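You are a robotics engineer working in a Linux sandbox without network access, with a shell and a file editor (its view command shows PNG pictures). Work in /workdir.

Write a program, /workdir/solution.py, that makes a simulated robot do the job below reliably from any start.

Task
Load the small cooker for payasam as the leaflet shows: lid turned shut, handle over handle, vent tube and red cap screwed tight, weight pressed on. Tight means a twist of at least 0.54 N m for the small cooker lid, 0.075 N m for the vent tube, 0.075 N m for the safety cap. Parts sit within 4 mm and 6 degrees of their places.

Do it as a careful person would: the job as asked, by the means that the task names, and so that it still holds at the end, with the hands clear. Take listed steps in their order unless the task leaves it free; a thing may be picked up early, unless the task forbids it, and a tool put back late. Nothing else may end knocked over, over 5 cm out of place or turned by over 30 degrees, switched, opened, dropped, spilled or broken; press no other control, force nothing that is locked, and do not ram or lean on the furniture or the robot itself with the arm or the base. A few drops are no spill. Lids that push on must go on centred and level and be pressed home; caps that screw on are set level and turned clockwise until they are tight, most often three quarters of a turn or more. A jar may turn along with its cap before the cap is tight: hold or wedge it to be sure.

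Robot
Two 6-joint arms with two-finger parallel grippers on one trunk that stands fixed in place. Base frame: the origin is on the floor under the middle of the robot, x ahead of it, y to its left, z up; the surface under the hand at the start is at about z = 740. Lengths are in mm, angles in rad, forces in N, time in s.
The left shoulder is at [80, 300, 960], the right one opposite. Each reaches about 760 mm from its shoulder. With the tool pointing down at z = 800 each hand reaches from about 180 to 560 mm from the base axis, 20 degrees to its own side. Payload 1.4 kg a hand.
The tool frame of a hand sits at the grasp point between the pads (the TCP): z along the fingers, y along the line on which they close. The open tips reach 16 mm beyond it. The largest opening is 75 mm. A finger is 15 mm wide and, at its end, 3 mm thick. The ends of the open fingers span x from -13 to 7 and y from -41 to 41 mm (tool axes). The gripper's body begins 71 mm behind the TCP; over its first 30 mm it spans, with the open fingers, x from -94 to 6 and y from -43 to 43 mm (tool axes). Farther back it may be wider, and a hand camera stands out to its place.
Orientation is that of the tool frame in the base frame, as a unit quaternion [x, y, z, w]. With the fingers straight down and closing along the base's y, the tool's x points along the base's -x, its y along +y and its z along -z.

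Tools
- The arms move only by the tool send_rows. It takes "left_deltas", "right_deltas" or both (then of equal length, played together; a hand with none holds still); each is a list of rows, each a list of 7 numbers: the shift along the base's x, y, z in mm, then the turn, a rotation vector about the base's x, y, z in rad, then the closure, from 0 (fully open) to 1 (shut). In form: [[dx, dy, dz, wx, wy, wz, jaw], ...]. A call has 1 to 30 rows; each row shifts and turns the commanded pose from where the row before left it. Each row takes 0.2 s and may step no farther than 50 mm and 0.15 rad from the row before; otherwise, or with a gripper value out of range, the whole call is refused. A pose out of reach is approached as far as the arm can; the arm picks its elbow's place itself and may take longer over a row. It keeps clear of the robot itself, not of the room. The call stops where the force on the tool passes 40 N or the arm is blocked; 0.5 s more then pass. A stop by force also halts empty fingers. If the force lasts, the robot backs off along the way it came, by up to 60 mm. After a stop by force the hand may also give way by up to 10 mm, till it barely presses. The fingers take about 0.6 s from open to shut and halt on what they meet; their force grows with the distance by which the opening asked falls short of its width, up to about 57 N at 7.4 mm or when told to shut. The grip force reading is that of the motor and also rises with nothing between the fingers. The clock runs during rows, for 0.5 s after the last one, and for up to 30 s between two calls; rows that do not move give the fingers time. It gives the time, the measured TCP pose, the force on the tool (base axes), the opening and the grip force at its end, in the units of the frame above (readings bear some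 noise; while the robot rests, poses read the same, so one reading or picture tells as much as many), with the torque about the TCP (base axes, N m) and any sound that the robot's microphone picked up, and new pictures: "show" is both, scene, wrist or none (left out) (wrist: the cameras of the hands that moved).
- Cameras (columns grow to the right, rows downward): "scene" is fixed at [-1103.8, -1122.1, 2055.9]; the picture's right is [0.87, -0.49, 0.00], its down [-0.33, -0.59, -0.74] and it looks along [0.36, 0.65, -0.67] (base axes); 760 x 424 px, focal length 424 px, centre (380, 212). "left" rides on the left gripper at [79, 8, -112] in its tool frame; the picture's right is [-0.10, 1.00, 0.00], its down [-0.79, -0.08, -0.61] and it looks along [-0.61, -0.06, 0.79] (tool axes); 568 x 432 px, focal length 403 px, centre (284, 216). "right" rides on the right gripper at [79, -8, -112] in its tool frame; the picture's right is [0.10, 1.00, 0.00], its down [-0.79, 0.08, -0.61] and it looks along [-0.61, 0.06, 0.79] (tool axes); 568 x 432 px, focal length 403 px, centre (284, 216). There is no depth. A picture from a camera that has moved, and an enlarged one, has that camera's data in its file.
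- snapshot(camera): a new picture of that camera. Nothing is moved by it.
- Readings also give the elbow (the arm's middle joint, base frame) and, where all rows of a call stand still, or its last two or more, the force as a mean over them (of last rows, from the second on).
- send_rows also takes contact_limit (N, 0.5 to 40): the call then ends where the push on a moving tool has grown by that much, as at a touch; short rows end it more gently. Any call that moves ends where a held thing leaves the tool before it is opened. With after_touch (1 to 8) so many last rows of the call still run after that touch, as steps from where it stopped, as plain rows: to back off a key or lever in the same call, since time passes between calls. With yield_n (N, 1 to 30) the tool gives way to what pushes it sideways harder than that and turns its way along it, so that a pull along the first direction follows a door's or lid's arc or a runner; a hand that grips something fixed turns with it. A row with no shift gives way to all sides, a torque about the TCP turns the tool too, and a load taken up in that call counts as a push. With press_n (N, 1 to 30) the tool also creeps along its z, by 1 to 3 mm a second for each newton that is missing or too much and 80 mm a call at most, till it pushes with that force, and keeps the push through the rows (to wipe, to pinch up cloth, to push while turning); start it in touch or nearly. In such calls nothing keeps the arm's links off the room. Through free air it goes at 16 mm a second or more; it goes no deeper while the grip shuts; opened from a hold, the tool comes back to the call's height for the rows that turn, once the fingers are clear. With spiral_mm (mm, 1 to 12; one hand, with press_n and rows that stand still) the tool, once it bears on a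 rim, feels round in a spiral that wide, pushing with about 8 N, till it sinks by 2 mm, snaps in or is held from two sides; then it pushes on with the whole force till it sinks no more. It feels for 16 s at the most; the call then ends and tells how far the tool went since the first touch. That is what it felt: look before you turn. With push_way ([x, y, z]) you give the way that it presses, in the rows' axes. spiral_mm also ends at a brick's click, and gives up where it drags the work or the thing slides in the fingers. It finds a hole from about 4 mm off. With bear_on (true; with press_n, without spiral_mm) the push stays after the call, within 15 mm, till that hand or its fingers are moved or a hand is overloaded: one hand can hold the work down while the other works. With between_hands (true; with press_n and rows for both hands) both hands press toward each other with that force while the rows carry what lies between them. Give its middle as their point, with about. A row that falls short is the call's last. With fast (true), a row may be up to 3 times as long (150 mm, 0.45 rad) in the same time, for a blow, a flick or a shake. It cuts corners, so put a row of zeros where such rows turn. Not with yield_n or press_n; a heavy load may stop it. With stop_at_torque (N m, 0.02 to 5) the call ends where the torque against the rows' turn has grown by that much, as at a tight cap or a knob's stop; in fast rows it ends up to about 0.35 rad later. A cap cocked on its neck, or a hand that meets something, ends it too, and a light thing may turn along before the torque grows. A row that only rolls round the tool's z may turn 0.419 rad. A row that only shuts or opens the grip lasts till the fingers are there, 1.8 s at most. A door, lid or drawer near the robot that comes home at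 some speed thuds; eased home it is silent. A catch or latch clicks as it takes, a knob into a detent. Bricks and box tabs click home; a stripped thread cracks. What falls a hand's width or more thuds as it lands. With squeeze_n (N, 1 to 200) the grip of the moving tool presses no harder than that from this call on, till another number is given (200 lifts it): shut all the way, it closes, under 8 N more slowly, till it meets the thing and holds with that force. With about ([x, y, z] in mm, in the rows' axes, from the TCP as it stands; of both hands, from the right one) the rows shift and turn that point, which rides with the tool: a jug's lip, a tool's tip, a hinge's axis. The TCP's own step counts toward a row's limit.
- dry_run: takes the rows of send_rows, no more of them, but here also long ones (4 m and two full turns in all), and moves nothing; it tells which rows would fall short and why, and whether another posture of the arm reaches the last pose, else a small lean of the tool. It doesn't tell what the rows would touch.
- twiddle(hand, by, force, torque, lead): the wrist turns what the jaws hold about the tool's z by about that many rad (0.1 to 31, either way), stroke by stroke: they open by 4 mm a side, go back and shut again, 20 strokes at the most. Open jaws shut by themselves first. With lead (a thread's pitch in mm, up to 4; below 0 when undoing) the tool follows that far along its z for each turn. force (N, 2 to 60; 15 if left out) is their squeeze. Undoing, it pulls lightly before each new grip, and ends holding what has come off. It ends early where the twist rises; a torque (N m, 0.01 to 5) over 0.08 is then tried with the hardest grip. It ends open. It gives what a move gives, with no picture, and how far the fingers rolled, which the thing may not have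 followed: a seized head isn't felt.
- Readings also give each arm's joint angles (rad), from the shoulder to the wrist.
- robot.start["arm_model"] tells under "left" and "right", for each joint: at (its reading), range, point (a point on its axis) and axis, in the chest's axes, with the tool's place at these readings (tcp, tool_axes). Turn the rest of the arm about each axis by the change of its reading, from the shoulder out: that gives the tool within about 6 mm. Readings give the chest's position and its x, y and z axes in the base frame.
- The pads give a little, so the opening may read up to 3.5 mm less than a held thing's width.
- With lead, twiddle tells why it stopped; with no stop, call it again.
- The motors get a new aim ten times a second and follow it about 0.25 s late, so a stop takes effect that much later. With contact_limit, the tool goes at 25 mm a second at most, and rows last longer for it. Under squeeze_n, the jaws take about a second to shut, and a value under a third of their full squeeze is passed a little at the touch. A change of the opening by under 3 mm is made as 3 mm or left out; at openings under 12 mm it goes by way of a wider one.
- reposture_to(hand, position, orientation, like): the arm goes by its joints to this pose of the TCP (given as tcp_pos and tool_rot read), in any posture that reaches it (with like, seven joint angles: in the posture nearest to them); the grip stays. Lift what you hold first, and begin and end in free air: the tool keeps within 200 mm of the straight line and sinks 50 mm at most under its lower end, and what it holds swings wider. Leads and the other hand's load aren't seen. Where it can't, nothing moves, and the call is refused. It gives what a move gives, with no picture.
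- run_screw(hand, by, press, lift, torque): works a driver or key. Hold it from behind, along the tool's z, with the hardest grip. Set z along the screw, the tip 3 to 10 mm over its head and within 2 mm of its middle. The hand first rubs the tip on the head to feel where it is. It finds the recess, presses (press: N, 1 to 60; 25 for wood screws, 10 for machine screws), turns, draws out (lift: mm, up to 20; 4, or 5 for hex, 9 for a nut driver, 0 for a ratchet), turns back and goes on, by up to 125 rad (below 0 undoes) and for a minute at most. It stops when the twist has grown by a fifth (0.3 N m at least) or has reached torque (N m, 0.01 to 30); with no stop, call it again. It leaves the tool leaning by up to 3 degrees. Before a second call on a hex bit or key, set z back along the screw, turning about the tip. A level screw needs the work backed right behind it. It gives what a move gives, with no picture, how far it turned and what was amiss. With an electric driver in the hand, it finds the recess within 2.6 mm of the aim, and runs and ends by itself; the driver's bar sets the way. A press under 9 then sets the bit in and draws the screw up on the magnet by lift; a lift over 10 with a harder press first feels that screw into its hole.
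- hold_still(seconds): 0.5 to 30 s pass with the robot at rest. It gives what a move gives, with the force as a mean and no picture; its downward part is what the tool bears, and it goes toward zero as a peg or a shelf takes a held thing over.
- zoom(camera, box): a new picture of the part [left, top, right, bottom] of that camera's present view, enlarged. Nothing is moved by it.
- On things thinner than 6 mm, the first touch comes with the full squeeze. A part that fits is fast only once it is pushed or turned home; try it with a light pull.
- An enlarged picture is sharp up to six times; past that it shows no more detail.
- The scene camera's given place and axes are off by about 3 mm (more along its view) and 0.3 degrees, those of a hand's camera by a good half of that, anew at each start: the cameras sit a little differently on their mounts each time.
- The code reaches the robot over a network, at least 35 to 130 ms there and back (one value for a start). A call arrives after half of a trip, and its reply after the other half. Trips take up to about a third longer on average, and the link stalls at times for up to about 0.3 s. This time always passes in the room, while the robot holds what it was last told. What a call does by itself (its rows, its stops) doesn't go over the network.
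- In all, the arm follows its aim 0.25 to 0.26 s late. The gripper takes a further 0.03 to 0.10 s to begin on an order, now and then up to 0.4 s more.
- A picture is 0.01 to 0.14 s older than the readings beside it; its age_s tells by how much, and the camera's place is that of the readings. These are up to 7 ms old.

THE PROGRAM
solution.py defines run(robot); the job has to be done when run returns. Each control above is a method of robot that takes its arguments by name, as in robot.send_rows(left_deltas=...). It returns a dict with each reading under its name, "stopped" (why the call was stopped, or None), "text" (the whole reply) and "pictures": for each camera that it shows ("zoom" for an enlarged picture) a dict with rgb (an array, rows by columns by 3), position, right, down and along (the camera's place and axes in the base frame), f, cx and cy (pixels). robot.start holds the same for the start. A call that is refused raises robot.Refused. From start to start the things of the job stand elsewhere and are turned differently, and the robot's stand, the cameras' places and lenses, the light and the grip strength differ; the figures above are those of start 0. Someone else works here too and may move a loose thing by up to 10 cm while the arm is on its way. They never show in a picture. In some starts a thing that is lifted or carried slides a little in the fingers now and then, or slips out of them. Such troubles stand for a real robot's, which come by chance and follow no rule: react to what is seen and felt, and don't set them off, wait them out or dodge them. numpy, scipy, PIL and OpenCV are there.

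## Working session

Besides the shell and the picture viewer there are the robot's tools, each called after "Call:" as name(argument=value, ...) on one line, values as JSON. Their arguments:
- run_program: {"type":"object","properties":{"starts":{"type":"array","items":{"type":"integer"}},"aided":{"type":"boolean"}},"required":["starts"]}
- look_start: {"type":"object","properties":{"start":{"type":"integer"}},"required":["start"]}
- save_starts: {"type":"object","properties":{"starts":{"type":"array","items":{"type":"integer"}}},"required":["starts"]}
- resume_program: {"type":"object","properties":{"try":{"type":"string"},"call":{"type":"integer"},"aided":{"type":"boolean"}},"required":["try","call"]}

Start 0 reads:
time: 0.0
left_tcp_pos: [307.6, 300.9, 1010.3]
left_tool_rot: [0.002, 1.0, 0.002, 0.002]
left_contact_force: [0.5, -0.5, 0.4]
left_ft_torque: [-0.03, -0.02, 0.02]
left_gripper_width: 75.0
left_gripper_force: 0.2
left_joint angles: [0.0, 0.077, 0.0, 1.625, 1.436, 1.574, -0.003]
left_elbow: [99.9, 299.9, 1223.0]
right_tcp_pos: [297.3, -259.8, 1009.8]
right_tool_rot: [-0.002, 1.0, 0.004, 0.002]
right_contact_force: [-0.2, 0.0, -0.6]
right_ft_torque: [-0.02, 0.01, 0.01]
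right_gripper_width: 75.0
right_gripper_force: 0.0
right_joint angles: [0.14, 0.049, 0.0, 1.656, 1.433, 1.566, 0.136]
right_elbow: [92.0, -295.1, 1223.9]
chest position: [-0.0, 0.1, 960.0]
chest axes: [[1.0, 0.0, 0.0], [0.0, 1.0, 0.0], [0.0, 0.0, 1.0]]
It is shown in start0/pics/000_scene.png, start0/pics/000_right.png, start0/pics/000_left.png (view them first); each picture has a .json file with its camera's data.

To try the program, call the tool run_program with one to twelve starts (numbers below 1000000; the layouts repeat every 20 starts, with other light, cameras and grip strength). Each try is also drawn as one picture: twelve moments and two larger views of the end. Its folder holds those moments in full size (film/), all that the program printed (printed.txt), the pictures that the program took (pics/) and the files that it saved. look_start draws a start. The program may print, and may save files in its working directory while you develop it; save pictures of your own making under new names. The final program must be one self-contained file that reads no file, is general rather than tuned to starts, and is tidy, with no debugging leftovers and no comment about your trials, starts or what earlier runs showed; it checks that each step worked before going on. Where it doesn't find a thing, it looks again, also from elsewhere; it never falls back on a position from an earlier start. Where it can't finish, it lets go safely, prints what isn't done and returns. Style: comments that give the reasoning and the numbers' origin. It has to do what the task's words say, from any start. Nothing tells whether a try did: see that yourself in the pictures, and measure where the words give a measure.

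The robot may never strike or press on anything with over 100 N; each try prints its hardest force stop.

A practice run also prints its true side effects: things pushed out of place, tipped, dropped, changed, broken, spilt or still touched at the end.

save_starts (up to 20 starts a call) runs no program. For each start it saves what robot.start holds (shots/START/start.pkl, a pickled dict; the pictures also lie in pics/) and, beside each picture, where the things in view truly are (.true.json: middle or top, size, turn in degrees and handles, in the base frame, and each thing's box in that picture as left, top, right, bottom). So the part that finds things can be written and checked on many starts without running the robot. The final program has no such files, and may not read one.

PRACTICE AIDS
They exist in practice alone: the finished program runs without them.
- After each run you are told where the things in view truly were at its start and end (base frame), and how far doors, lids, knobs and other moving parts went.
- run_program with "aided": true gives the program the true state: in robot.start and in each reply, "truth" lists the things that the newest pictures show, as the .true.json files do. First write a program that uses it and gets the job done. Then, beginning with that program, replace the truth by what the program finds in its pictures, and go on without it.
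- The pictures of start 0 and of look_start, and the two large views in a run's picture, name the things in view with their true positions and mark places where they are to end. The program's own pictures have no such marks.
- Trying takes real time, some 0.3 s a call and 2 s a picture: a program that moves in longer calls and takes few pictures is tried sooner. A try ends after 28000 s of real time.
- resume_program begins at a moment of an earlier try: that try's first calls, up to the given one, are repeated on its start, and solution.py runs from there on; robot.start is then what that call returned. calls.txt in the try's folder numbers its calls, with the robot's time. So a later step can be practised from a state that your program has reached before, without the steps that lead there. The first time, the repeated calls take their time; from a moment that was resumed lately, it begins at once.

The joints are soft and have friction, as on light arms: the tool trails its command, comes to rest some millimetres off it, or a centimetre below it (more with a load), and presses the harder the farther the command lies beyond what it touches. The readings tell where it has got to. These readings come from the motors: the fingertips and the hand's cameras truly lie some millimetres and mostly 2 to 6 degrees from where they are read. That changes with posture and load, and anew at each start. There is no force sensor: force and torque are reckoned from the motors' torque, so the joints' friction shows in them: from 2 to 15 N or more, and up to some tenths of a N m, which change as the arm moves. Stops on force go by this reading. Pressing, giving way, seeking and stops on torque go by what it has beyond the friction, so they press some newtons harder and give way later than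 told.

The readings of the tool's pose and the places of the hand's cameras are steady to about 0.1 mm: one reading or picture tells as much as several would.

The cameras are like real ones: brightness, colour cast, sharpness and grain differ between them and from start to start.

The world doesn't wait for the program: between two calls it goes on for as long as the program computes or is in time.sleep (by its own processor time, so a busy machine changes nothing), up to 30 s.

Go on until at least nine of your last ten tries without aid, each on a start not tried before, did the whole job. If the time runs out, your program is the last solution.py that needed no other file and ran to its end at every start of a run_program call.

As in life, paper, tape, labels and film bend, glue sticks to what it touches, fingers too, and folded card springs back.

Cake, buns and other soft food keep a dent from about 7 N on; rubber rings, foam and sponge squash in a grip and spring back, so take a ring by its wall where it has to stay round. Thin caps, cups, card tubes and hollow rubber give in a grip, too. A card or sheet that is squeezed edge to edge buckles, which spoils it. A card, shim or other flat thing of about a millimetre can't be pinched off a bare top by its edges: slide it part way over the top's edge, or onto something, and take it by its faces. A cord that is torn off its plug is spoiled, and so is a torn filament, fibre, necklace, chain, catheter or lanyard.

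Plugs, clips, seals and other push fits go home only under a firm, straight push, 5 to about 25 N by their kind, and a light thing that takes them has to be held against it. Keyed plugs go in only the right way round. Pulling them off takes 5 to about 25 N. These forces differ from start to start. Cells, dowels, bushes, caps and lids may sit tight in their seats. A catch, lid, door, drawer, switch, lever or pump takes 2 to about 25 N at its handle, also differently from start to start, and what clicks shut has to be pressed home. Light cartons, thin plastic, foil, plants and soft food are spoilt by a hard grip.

```bash
cd /workdir; ls -laR . | head -50; cat start0/pics/*.json; nproc; free -g
```

```text
.:
total 16
drwxr-xr-x  4 agent agent 4096 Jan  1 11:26 .
drwxr-xr-x 22 root  root  4096 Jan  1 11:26 ..
drwxr-xr-x  2 agent agent 4096 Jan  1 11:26 pics
drwxr-xr-x  3 agent agent 4096 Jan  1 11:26 start0

./pics:
total 8
drwxr-xr-x 2 agent agent 4096 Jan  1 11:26 .
drwxr-xr-x 4 agent agent 4096 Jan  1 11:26 ..

./start0:
total 12
drwxr-xr-x 3 agent agent 4096 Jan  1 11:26 .
drwxr-xr-x 4 agent agent 4096 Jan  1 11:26 ..
drwxr-xr-x 2 agent agent 4096 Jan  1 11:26 pics

./start0/pics:
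total 1304
drwxr-xr-x 2 agent agent   4096 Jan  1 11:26 .
drwxr-xr-x 3 agent agent   4096 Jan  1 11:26 ..
-rw-r--r-- 1 agent agent    196 Jan  1  1970 000_left.json
-rw-r--r-- 1 agent agent 350440 Jan  1  1970 000_left.png
-rw-r--r-- 1 agent agent    197 Jan  1  1970 000_right.json
-rw-r--r-- 1 agent agent 391906 Jan  1  1970 000_right.png
-rw-r--r-- 1 agent agent    199 Jan  1  1970 000_scene.json
-rw-r--r-- 1 agent agent 569150 Jan  1  1970 000_scene.png
{"position": [227.3, 308.7, 1122.5], "right": [0.1011, 0.9948, 0.0051], "down": [0.7863, -0.083, 0.6124], "along": [0.6096, -0.0579, -0.7906], "f": 402.7, "cx": 284.0, "cy": 216.0, "age_s": 0.026}{"position": [219.1, -267.9, 1121.9], "right": [-0.1011, 0.9949, 0.0068], "down": [0.7862, 0.0757, 0.6134], "along": [0.6097, 0.0674, -0.7898], "f": 402.7, "cx": 284.0, "cy": 216.0, "age_s": 0.049}{"position": [-1103.8, -1122.1, 2055.9], "right": [0.8728, -0.488, 0.0], "down": [-0.3272, -0.5852, -0.7419], "along": [0.3621, 0.6476, -0.6705], "f": 423.5, "cx": 380.0, "cy": 212.0, "age_s": 0.093}2
               total        used        free      shared  buff/cache   available
Mem:               3           0           3           0           0           3
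Swap:              0           0           0
```

View /workdir/start0/pics/000_scene.png

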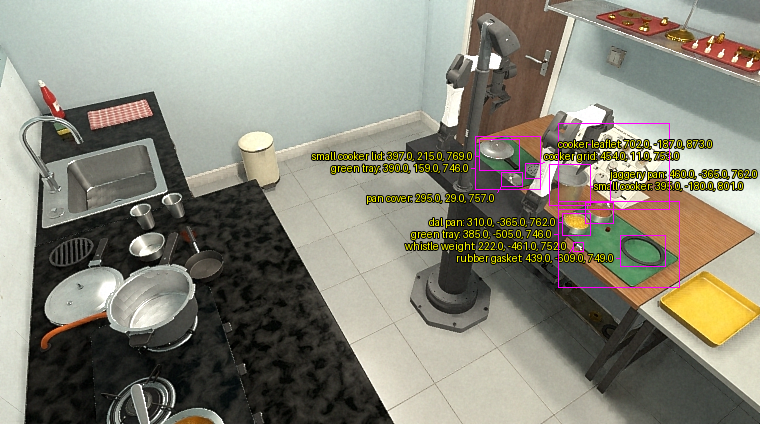

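View /workdir/start0/pics/000_right.png

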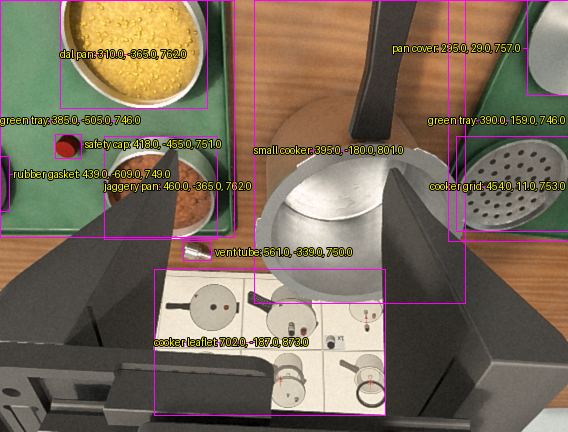

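View /workdir/start0/pics/000_left.png

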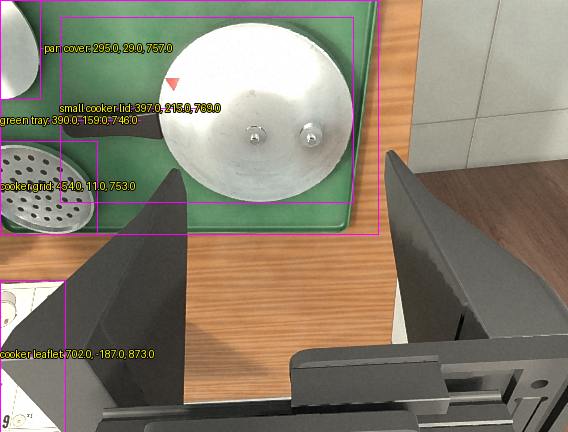

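Call:
save_starts(starts=[0,1,2,3,4,5,6,7,8,9,10,11,12,13,14,15,16,17,18,19])

```text
shots/0: start.pkl, pics/000_scene.true.json, pics/000_right.true.json, pics/000_left.true.json
shots/1: start.pkl, pics/000_scene.true.json, pics/000_right.true.json, pics/000_left.true.json
shots/2: start.pkl, pics/000_scene.true.json, pics/000_right.true.json, pics/000_left.true.json
shots/3: start.pkl, pics/000_scene.true.json, pics/000_right.true.json, pics/000_left.true.json
shots/4: start.pkl, pics/000_scene.true.json, pics/000_right.true.json, pics/000_left.true.json
shots/5: start.pkl, pics/000_scene.true.json, pics/000_right.true.json, pics/000_left.true.json
shots/6: start.pkl, pics/000_scene.true.json, pics/000_right.true.json, pics/000_left.true.json
shots/7: start.pkl, pics/000_scene.true.json, pics/000_right.true.json, pics/000_left.true.json
shots/8: start.pkl, pics/000_scene.true.json, pics/000_right.true.json, pics/000_left.true.json
shots/9: start.pkl, pics/000_scene.true.json, pics/000_right.true.json, pics/000_left.true.json
shots/10: start.pkl, pics/000_scene.true.json, pics/000_right.true.json, pics/000_left.true.json
shots/11: start.pkl, pics/000_scene.true.json, pics/000_right.true.json, pics/000_left.true.json
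shots/12: start.pkl, pics/000_scene.true.json, pics/000_right.true.json, pics/000_left.true.json
shots/13: start.pkl, pics/000_scene.true.json, pics/000_right.true.json, pics/000_left.true.json
shots/14: start.pkl, pics/000_scene.true.json, pics/000_right.true.json, pics/000_left.true.json
shots/15: start.pkl, pics/000_scene.true.json, pics/000_right.true.json, pics/000_left.true.json
shots/16: start.pkl, pics/000_scene.true.json, pics/000_right.true.json, pics/000_left.true.json
shots/17: start.pkl, pics/000_scene.true.json, pics/000_right.true.json, pics/000_left.true.json
shots/18: start.pkl, pics/000_scene.true.json, pics/000_right.true.json, pics/000_left.true.json
shots/19: start.pkl, pics/000_scene.true.json, pics/000_right.true.json, pics/000_left.true.json
```

Call:
look_start(start=1)

```text
time: 0.0
left_tcp_pos: [308.2, 301.0, 1009.7]
left_tool_rot: [0.003, 1.0, 0.003, 0.002]
left_contact_force: [-0.2, -0.1, 0.4]
left_ft_torque: [-0.01, 0.0, 0.03]
left_gripper_width: 74.9
left_gripper_force: 0.0
left_joint angles: [0.0, 0.079, 0.0, 1.627, 1.435, 1.576, -0.005]
left_elbow: [100.0, 300.0, 1223.1]
right_tcp_pos: [200.8, -519.6, 1009.7]
right_tool_rot: [0.003, 1.0, -0.004, -0.001]
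right_contact_force: [0.8, 0.5, -0.1]
right_ft_torque: [-0.01, 0.0, -0.01]
right_gripper_width: 74.9
right_gripper_force: 0.0
right_joint angles: [-0.869, 0.056, 0.0, 1.651, 1.429, 1.578, -0.864]
right_elbow: [83.1, -327.0, 1224.0]
chest position: [-0.1, -0.1, 960.0]
chest axes: [[1.0, 0.0004, 0.0], [-0.0004, 1.0, 0.0], [0.0, 0.0, 1.0]]
pictures: runs/002_start1/pics/000_scene.png, runs/002_start1/pics/000_right.png, runs/002_start1/pics/000_left.png
```

```bash
cd /workdir; ls -R shots/0; for f in shots/0/pics/*.true.json; do echo $f; cat $f; echo; done; python3 -c "
import pickle
d=pickle.load(open('shots/0/start.pkl','rb'))
for k,v in d.items():
    if k=='pictures':
        print(k, {a:list(b.keys()) for a,b in v.items()})
    else: print(k, v)
"; python3 -V; python3 -c "import cv2, scipy, numpy; print(cv2.__version__, scipy.__version__, numpy.__version__)"; pip list 2>/dev/null
```

```text
shots/0:
pics
start.pkl

shots/0/pics:
000_left.json
000_left.png
000_left.true.json
000_right.json
000_right.png
000_right.true.json
000_scene.json
000_scene.png
000_scene.true.json
shots/0/pics/000_left.true.json
{"time_s": 0.0, "things": [{"name": "small cooker", "centre": [395.0, -180.0, 801.0], "size": [294.0, 178.0, 122.0], "yaw": 180.0, "tilt": 0, "foot_top_z": [740.0, 862.0]}, {"name": "cooker grid", "centre": [454.0, 11.0, 753.0], "size": [120.0, 120.0, 18.0], "yaw": 84.0, "tilt": 0, "foot_top_z": [744.0, 762.0], "box": [0, 141, 97, 234]}, {"name": "dal pan", "centre": [310.0, -365.0, 762.0], "size": [109.0, 109.0, 36.0], "yaw": 90.0, "tilt": 0, "foot_top_z": [744.0, 780.0]}, {"name": "jaggery pan", "centre": [460.0, -365.0, 762.0], "size": [109.0, 109.0, 36.0], "yaw": 90.0, "tilt": 0, "foot_top_z": [744.0, 780.0]}, {"name": "pan cover", "centre": [295.0, 29.0, 757.0],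 "size": [112.0, 112.0, 26.0], "yaw": 84.0, "tilt": 0, "foot_top_z": [744.0, 770.0], "box": [0, 0, 40, 99]}, {"name": "rubber gasket", "centre": [439.0, -609.0, 749.0], "size": [170.0, 167.0, 11.0], "yaw": -110.0, "tilt": 0, "foot_top_z": [744.0, 755.0]}, {"name": "small cooker lid", "centre": [397.0, 215.0, 769.0], "size": [284.0, 188.0, 50.0], "yaw": -96.0, "tilt": 0, "foot_top_z": [744.0, 794.0], "box": [60, 17, 353, 202]}, {"name": "vent tube", "centre": [561.0, -339.0, 750.0], "size": [20.0, 20.0, 32.0], "yaw": 65.0, "tilt": 90, "foot_top_z": [740.0, 760.0]}, {"name": "safety cap", "centre": [418.0, -455.0, 751.0], "size": [20.0, 20.0, 15.0], "yaw": -110.0, "tilt": 0, "foot_top_z": [744.0, 759.0]}, {"name": "whistle weight", "centre": [222.0, -461.0, 752.0], "size": [25.0, 25.0, 35.0], "yaw": 89.0, "tilt": 90, "foot_top_z": [740.0, 765.0]}, {"name": "green tray", "centre": [390.0, 159.0, 746.0], "size": [420.0, 300.0, 12.0], "yaw": -96.0, "tilt": 0, "foot_top_z": [740.0, 752.0], "box": [0, 0, 378, 234]}, {"name": "green tray", "centre": [385.0, -505.0, 746.0], "size": [420.0, 300.0, 12.0], "yaw": -90.0, "tilt": 0, "foot_top_z": [740.0, 752.0]}, {"name": "cooker leaflet", "centre": [702.0, -187.0, 873.0], "size": [420.0, 193.0, 265.0], "yaw": -93.0, "tilt": 0, "foot_top_z": [740.0, 1005.0], "box": [0, 280, 65, 432]}]}
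shots/0/pics/000_right.true.json
{"time_s": 0.0, "things": [{"name": "small cooker", "centre": [395.0, -180.0, 801.0], "size": [294.0, 178.0, 122.0], "yaw": 180.0, "tilt": 0, "foot_top_z": [740.0, 862.0], "box": [254, 0, 465, 303]}, {"name": "cooker grid", "centre": [454.0, 11.0, 753.0], "size": [120.0, 120.0, 18.0], "yaw": 84.0, "tilt": 0, "foot_top_z": [744.0, 762.0], "box": [456, 136, 568, 231]}, {"name": "dal pan", "centre": [310.0, -365.0, 762.0], "size": [109.0, 109.0, 36.0], "yaw": 90.0, "tilt": 0, "foot_top_z": [744.0, 780.0], "box": [60, 0, 207, 108]}, {"name": "jaggery pan", "centre": [460.0, -365.0, 762.0], "size": [109.0, 109.0, 36.0], "yaw": 90.0, "tilt": 0, "foot_top_z": [744.0, 780.0], "box": [104, 136, 217, 239]}, {"name": "pan cover", "centre": [295.0, 29.0, 757.0], "size": [112.0, 112.0, 26.0], "yaw": 84.0, "tilt": 0, "foot_top_z": [744.0, 770.0], "box": [527, 0, 568, 95]}, {"name": "rubber gasket", "centre": [439.0, -609.0, 749.0], "size": [170.0, 167.0, 11.0], "yaw": -110.0, "tilt": 0, "foot_top_z": [744.0, 755.0], "box": [0, 156, 9, 211]}, {"name": "small cooker lid", "centre": [397.0, 215.0, 769.0], "size": [284.0, 188.0, 50.0], "yaw": -96.0, "tilt": 0, "foot_top_z": [744.0, 794.0]}, {"name": "vent tube", "centre": [561.0, -339.0, 750.0], "size": [20.0, 20.0, 32.0], "yaw": 65.0, "tilt": 90, "foot_top_z": [740.0, 760.0], "box": [183, 241, 211, 260]}, {"name": "safety cap", "centre": [418.0, -455.0, 751.0], "size": [20.0, 20.0, 15.0], "yaw": -110.0, "tilt": 0, "foot_top_z": [744.0, 759.0], "box": [55, 134, 81, 158]}, {"name": "whistle weight", "centre": [222.0, -461.0, 752.0], "size": [25.0, 25.0, 35.0], "yaw": 89.0, "tilt": 90, "foot_top_z": [740.0, 765.0]}, {"name": "green tray", "centre": [390.0, 159.0, 746.0], "size": [420.0, 300.0, 12.0], "yaw":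 -96.0, "tilt": 0, "foot_top_z": [740.0, 752.0], "box": [448, 0, 568, 241]}, {"name": "green tray", "centre": [385.0, -505.0, 746.0], "size": [420.0, 300.0, 12.0], "yaw": -90.0, "tilt": 0, "foot_top_z": [740.0, 752.0], "box": [0, 0, 234, 237]}, {"name": "cooker leaflet", "centre": [702.0, -187.0, 873.0], "size": [420.0, 193.0, 265.0], "yaw": -93.0, "tilt": 0, "foot_top_z": [740.0, 1005.0], "box": [154, 269, 385, 415]}]}
shots/0/pics/000_scene.true.json
{"time_s": 0.0, "things": [{"name": "small cooker", "centre": [395.0, -180.0, 801.0], "size": [294.0, 178.0, 122.0], "yaw": 180.0, "tilt": 0, "foot_top_z": [740.0, 862.0], "box": [549, 164, 590, 205]}, {"name": "cooker grid", "centre": [454.0, 11.0, 753.0], "size": [120.0, 120.0, 18.0], "yaw": 84.0, "tilt": 0, "foot_top_z": [744.0, 762.0], "box": [525, 163, 540, 178]}, {"name": "dal pan", "centre": [310.0, -365.0, 762.0], "size": [109.0, 109.0, 36.0], "yaw": 90.0, "tilt": 0, "foot_top_z": [744.0, 780.0], "box": [562, 213, 590, 235]}, {"name": "jaggery pan", "centre": [460.0, -365.0, 762.0], "size": [109.0, 109.0, 36.0], "yaw": 90.0, "tilt": 0, "foot_top_z": [744.0, 780.0], "box": [585, 202, 613, 223]}, {"name": "pan cover", "centre": [295.0, 29.0, 757.0], "size": [112.0, 112.0, 26.0], "yaw": 84.0, "tilt": 0, "foot_top_z": [744.0, 770.0], "box": [501, 172, 522, 186]}, {"name": "rubber gasket", "centre": [439.0, -609.0, 749.0], "size": [170.0, 167.0, 11.0], "yaw": -110.0, "tilt": 0, "foot_top_z": [744.0, 755.0], "box": [620, 235, 665, 266]}, {"name": "small cooker lid", "centre": [397.0, 215.0, 769.0], "size": [284.0, 188.0, 50.0], "yaw": -96.0, "tilt": 0, "foot_top_z": [744.0, 794.0], "box": [479, 139, 519, 170]}, {"name": "vent tube", "centre": [561.0, -339.0, 750.0], "size": [20.0, 20.0, 32.0], "yaw": 65.0, "tilt": 90, "foot_top_z":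 [740.0, 760.0]}, {"name": "safety cap", "centre": [418.0, -455.0, 751.0], "size": [20.0, 20.0, 15.0], "yaw": -110.0, "tilt": 0, "foot_top_z": [744.0, 759.0]}, {"name": "whistle weight", "centre": [222.0, -461.0, 752.0], "size": [25.0, 25.0, 35.0], "yaw": 89.0, "tilt": 90, "foot_top_z": [740.0, 765.0], "box": [573, 242, 583, 251]}, {"name": "green tray", "centre": [390.0, 159.0, 746.0], "size": [420.0, 300.0, 12.0], "yaw": -96.0, "tilt": 0, "foot_top_z": [740.0, 752.0], "box": [475, 136, 540, 189]}, {"name": "green tray", "centre": [385.0, -505.0, 746.0], "size": [420.0, 300.0, 12.0], "yaw": -90.0, "tilt": 0, "foot_top_z": [740.0, 752.0], "box": [558, 201, 679, 287]}, {"name": "cooker leaflet", "centre": [702.0, -187.0, 873.0], "size": [420.0, 193.0, 265.0], "yaw": -93.0, "tilt": 0, "foot_top_z": [740.0, 1005.0], "box": [558, 123, 669, 209]}]}
stopped None
text time: 0.0
left_tcp_pos: [307.6, 300.9, 1010.3]
left_tool_rot: [0.002, 1.0, 0.002, 0.002]
left_contact_force: [0.5, -0.5, 0.4]
left_ft_torque: [-0.03, -0.02, 0.02]
left_gripper_width: 75.0
left_gripper_force: 0.2
left_joint angles: [0.0, 0.077, 0.0, 1.625, 1.436, 1.574, -0.003]
left_elbow: [99.9, 299.9, 1223.0]
right_tcp_pos: [297.3, -259.8, 1009.8]
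right_tool_rot: [-0.002, 1.0, 0.004, 0.002]
right_contact_force: [-0.2, 0.0, -0.6]
right_ft_torque: [-0.02, 0.01, 0.01]
right_gripper_width: 75.0
right_gripper_force: 0.0
right_joint angles: [0.14, 0.049, 0.0, 1.656, 1.433, 1.566, 0.136]
right_elbow: [92.0, -295.1, 1223.9]
chest position: [-0.0, 0.1, 960.0]
chest axes: [[1.0, 0.0, 0.0], [0.0, 1.0, 0.0], [0.0, 0.0, 1.0]]
time 0.0
left_tcp_pos [307.6, 300.9, 1010.3]
left_tool_rot [0.002, 1.0, 0.002, 0.002]
left_contact_force [0.5, -0.5, 0.4]
left_ft_torque [-0.03, -0.02, 0.02]
left_gripper_width 75.0
left_gripper_force 0.2
left_joint angles [0.0, 0.077, 0.0, 1.625, 1.436, 1.574, -0.003]
left_elbow [99.9, 299.9, 1223.0]
right_tcp_pos [297.3, -259.8, 1009.8]
right_tool_rot [-0.002, 1.0, 0.004, 0.002]
right_contact_force [-0.2, 0.0, -0.6]
right_ft_torque [-0.02, 0.01, 0.01]
right_gripper_width 75.0
right_gripper_force 0.0
right_joint angles [0.14, 0.049, 0.0, 1.656, 1.433, 1.566, 0.136]
right_elbow [92.0, -295.1, 1223.9]
chest position [-0.0, 0.1, 960.0]
chest axes [[1.0, 0.0, 0.0], [0.0, 1.0, 0.0], [0.0, 0.0, 1.0]]
pictures {'scene': ['position', 'right', 'down', 'along', 'f', 'cx', 'cy', 'age_s', 'rgb'], 'right': ['position', 'right', 'down', 'along', 'f', 'cx', 'cy', 'age_s', 'rgb'], 'left': ['position', 'right', 'down', 'along', 'f', 'cx', 'cy', 'age_s', 'rgb']}
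arm_model {'left': {'at': [-0.00017, 0.07697, 0.0, 1.62455, 1.43728, 1.57516, -0.00401], 'range': [[-2.58309, 3.01942], [-1.53589, 2.05949], [0.0, 0.0], [0.03491, 3.05433], [-1.53589, 1.53589], [0.03491, 3.10669], [-2.05949, 2.05949]], 'point': [[60.0, 300.0, -40.9], [80.0, 300.0, 0.0], [80.0, 300.0, 0.0], [100.3, 300.0, 263.2], [351.1, 300.0, 290.7], [390.8, 300.0, 216.8], [351.3, 300.2, 181.4]], 'axis': [[0.0, 0.0, -1.0], [-0.0001, 1.0, 0.0], [0.0, 0.0, 0.0], [-0.0001, 1.0, 0.0], [-0.0001, 1.0, 0.0], [1.0, 0.0001, 0.0027], [-0.0027, -0.0043, 1.0]], 'slides': [False, False, False, False, False, False, False], 'tcp': [307.7, 300.9, 50.3], 'tool_axes': [[-1.0, 0.004, -0.0027], [0.004, 1.0, 0.0043], [0.0027, 0.0043, -1.0]]}, 'right': {'at': [0.13893, 0.04817, 0.0, 1.65667, 1.43326, 1.56486, 0.13579], 'range': [[-2.58309, 3.01942], [-1.53589, 2.05949], [0.0, 0.0], [0.03491, 3.05433], [-1.53589, 1.53589], [0.03491, 3.10669], [-2.05949, 2.05949]], 'point': [[60.0, -300.0, -40.9], [79.8, -297.2, 0.0], [79.8, -297.2, 0.0], [92.4, -295.4, 263.7], [340.8, -260.7, 290.4], [380.2, -255.2, 216.6], [341.1, -260.5, 181.1]], 'axis': [[0.0, 0.0, 1.0], [-0.1386, 0.9904, 0.0], [0.0, 0.0, 0.0], [-0.1386, 0.9904, 0.0], [-0.1386, 0.9904, 0.0], [-0.9904, -0.1386, -0.0036], [0.0027, 0.0063, -1.0]], 'slides': [False, False, False, False, False, False, False], 'tcp': [297.5, -259.8, 50.0], 'tool_axes': [[-1.0, -0.0032, -0.0028], [-0.0033, 1.0, 0.0063], [0.0027, 0.0063, -1.0]]}}
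Python 3.13.15
4.12.0 1.16.1 2.3.5
```

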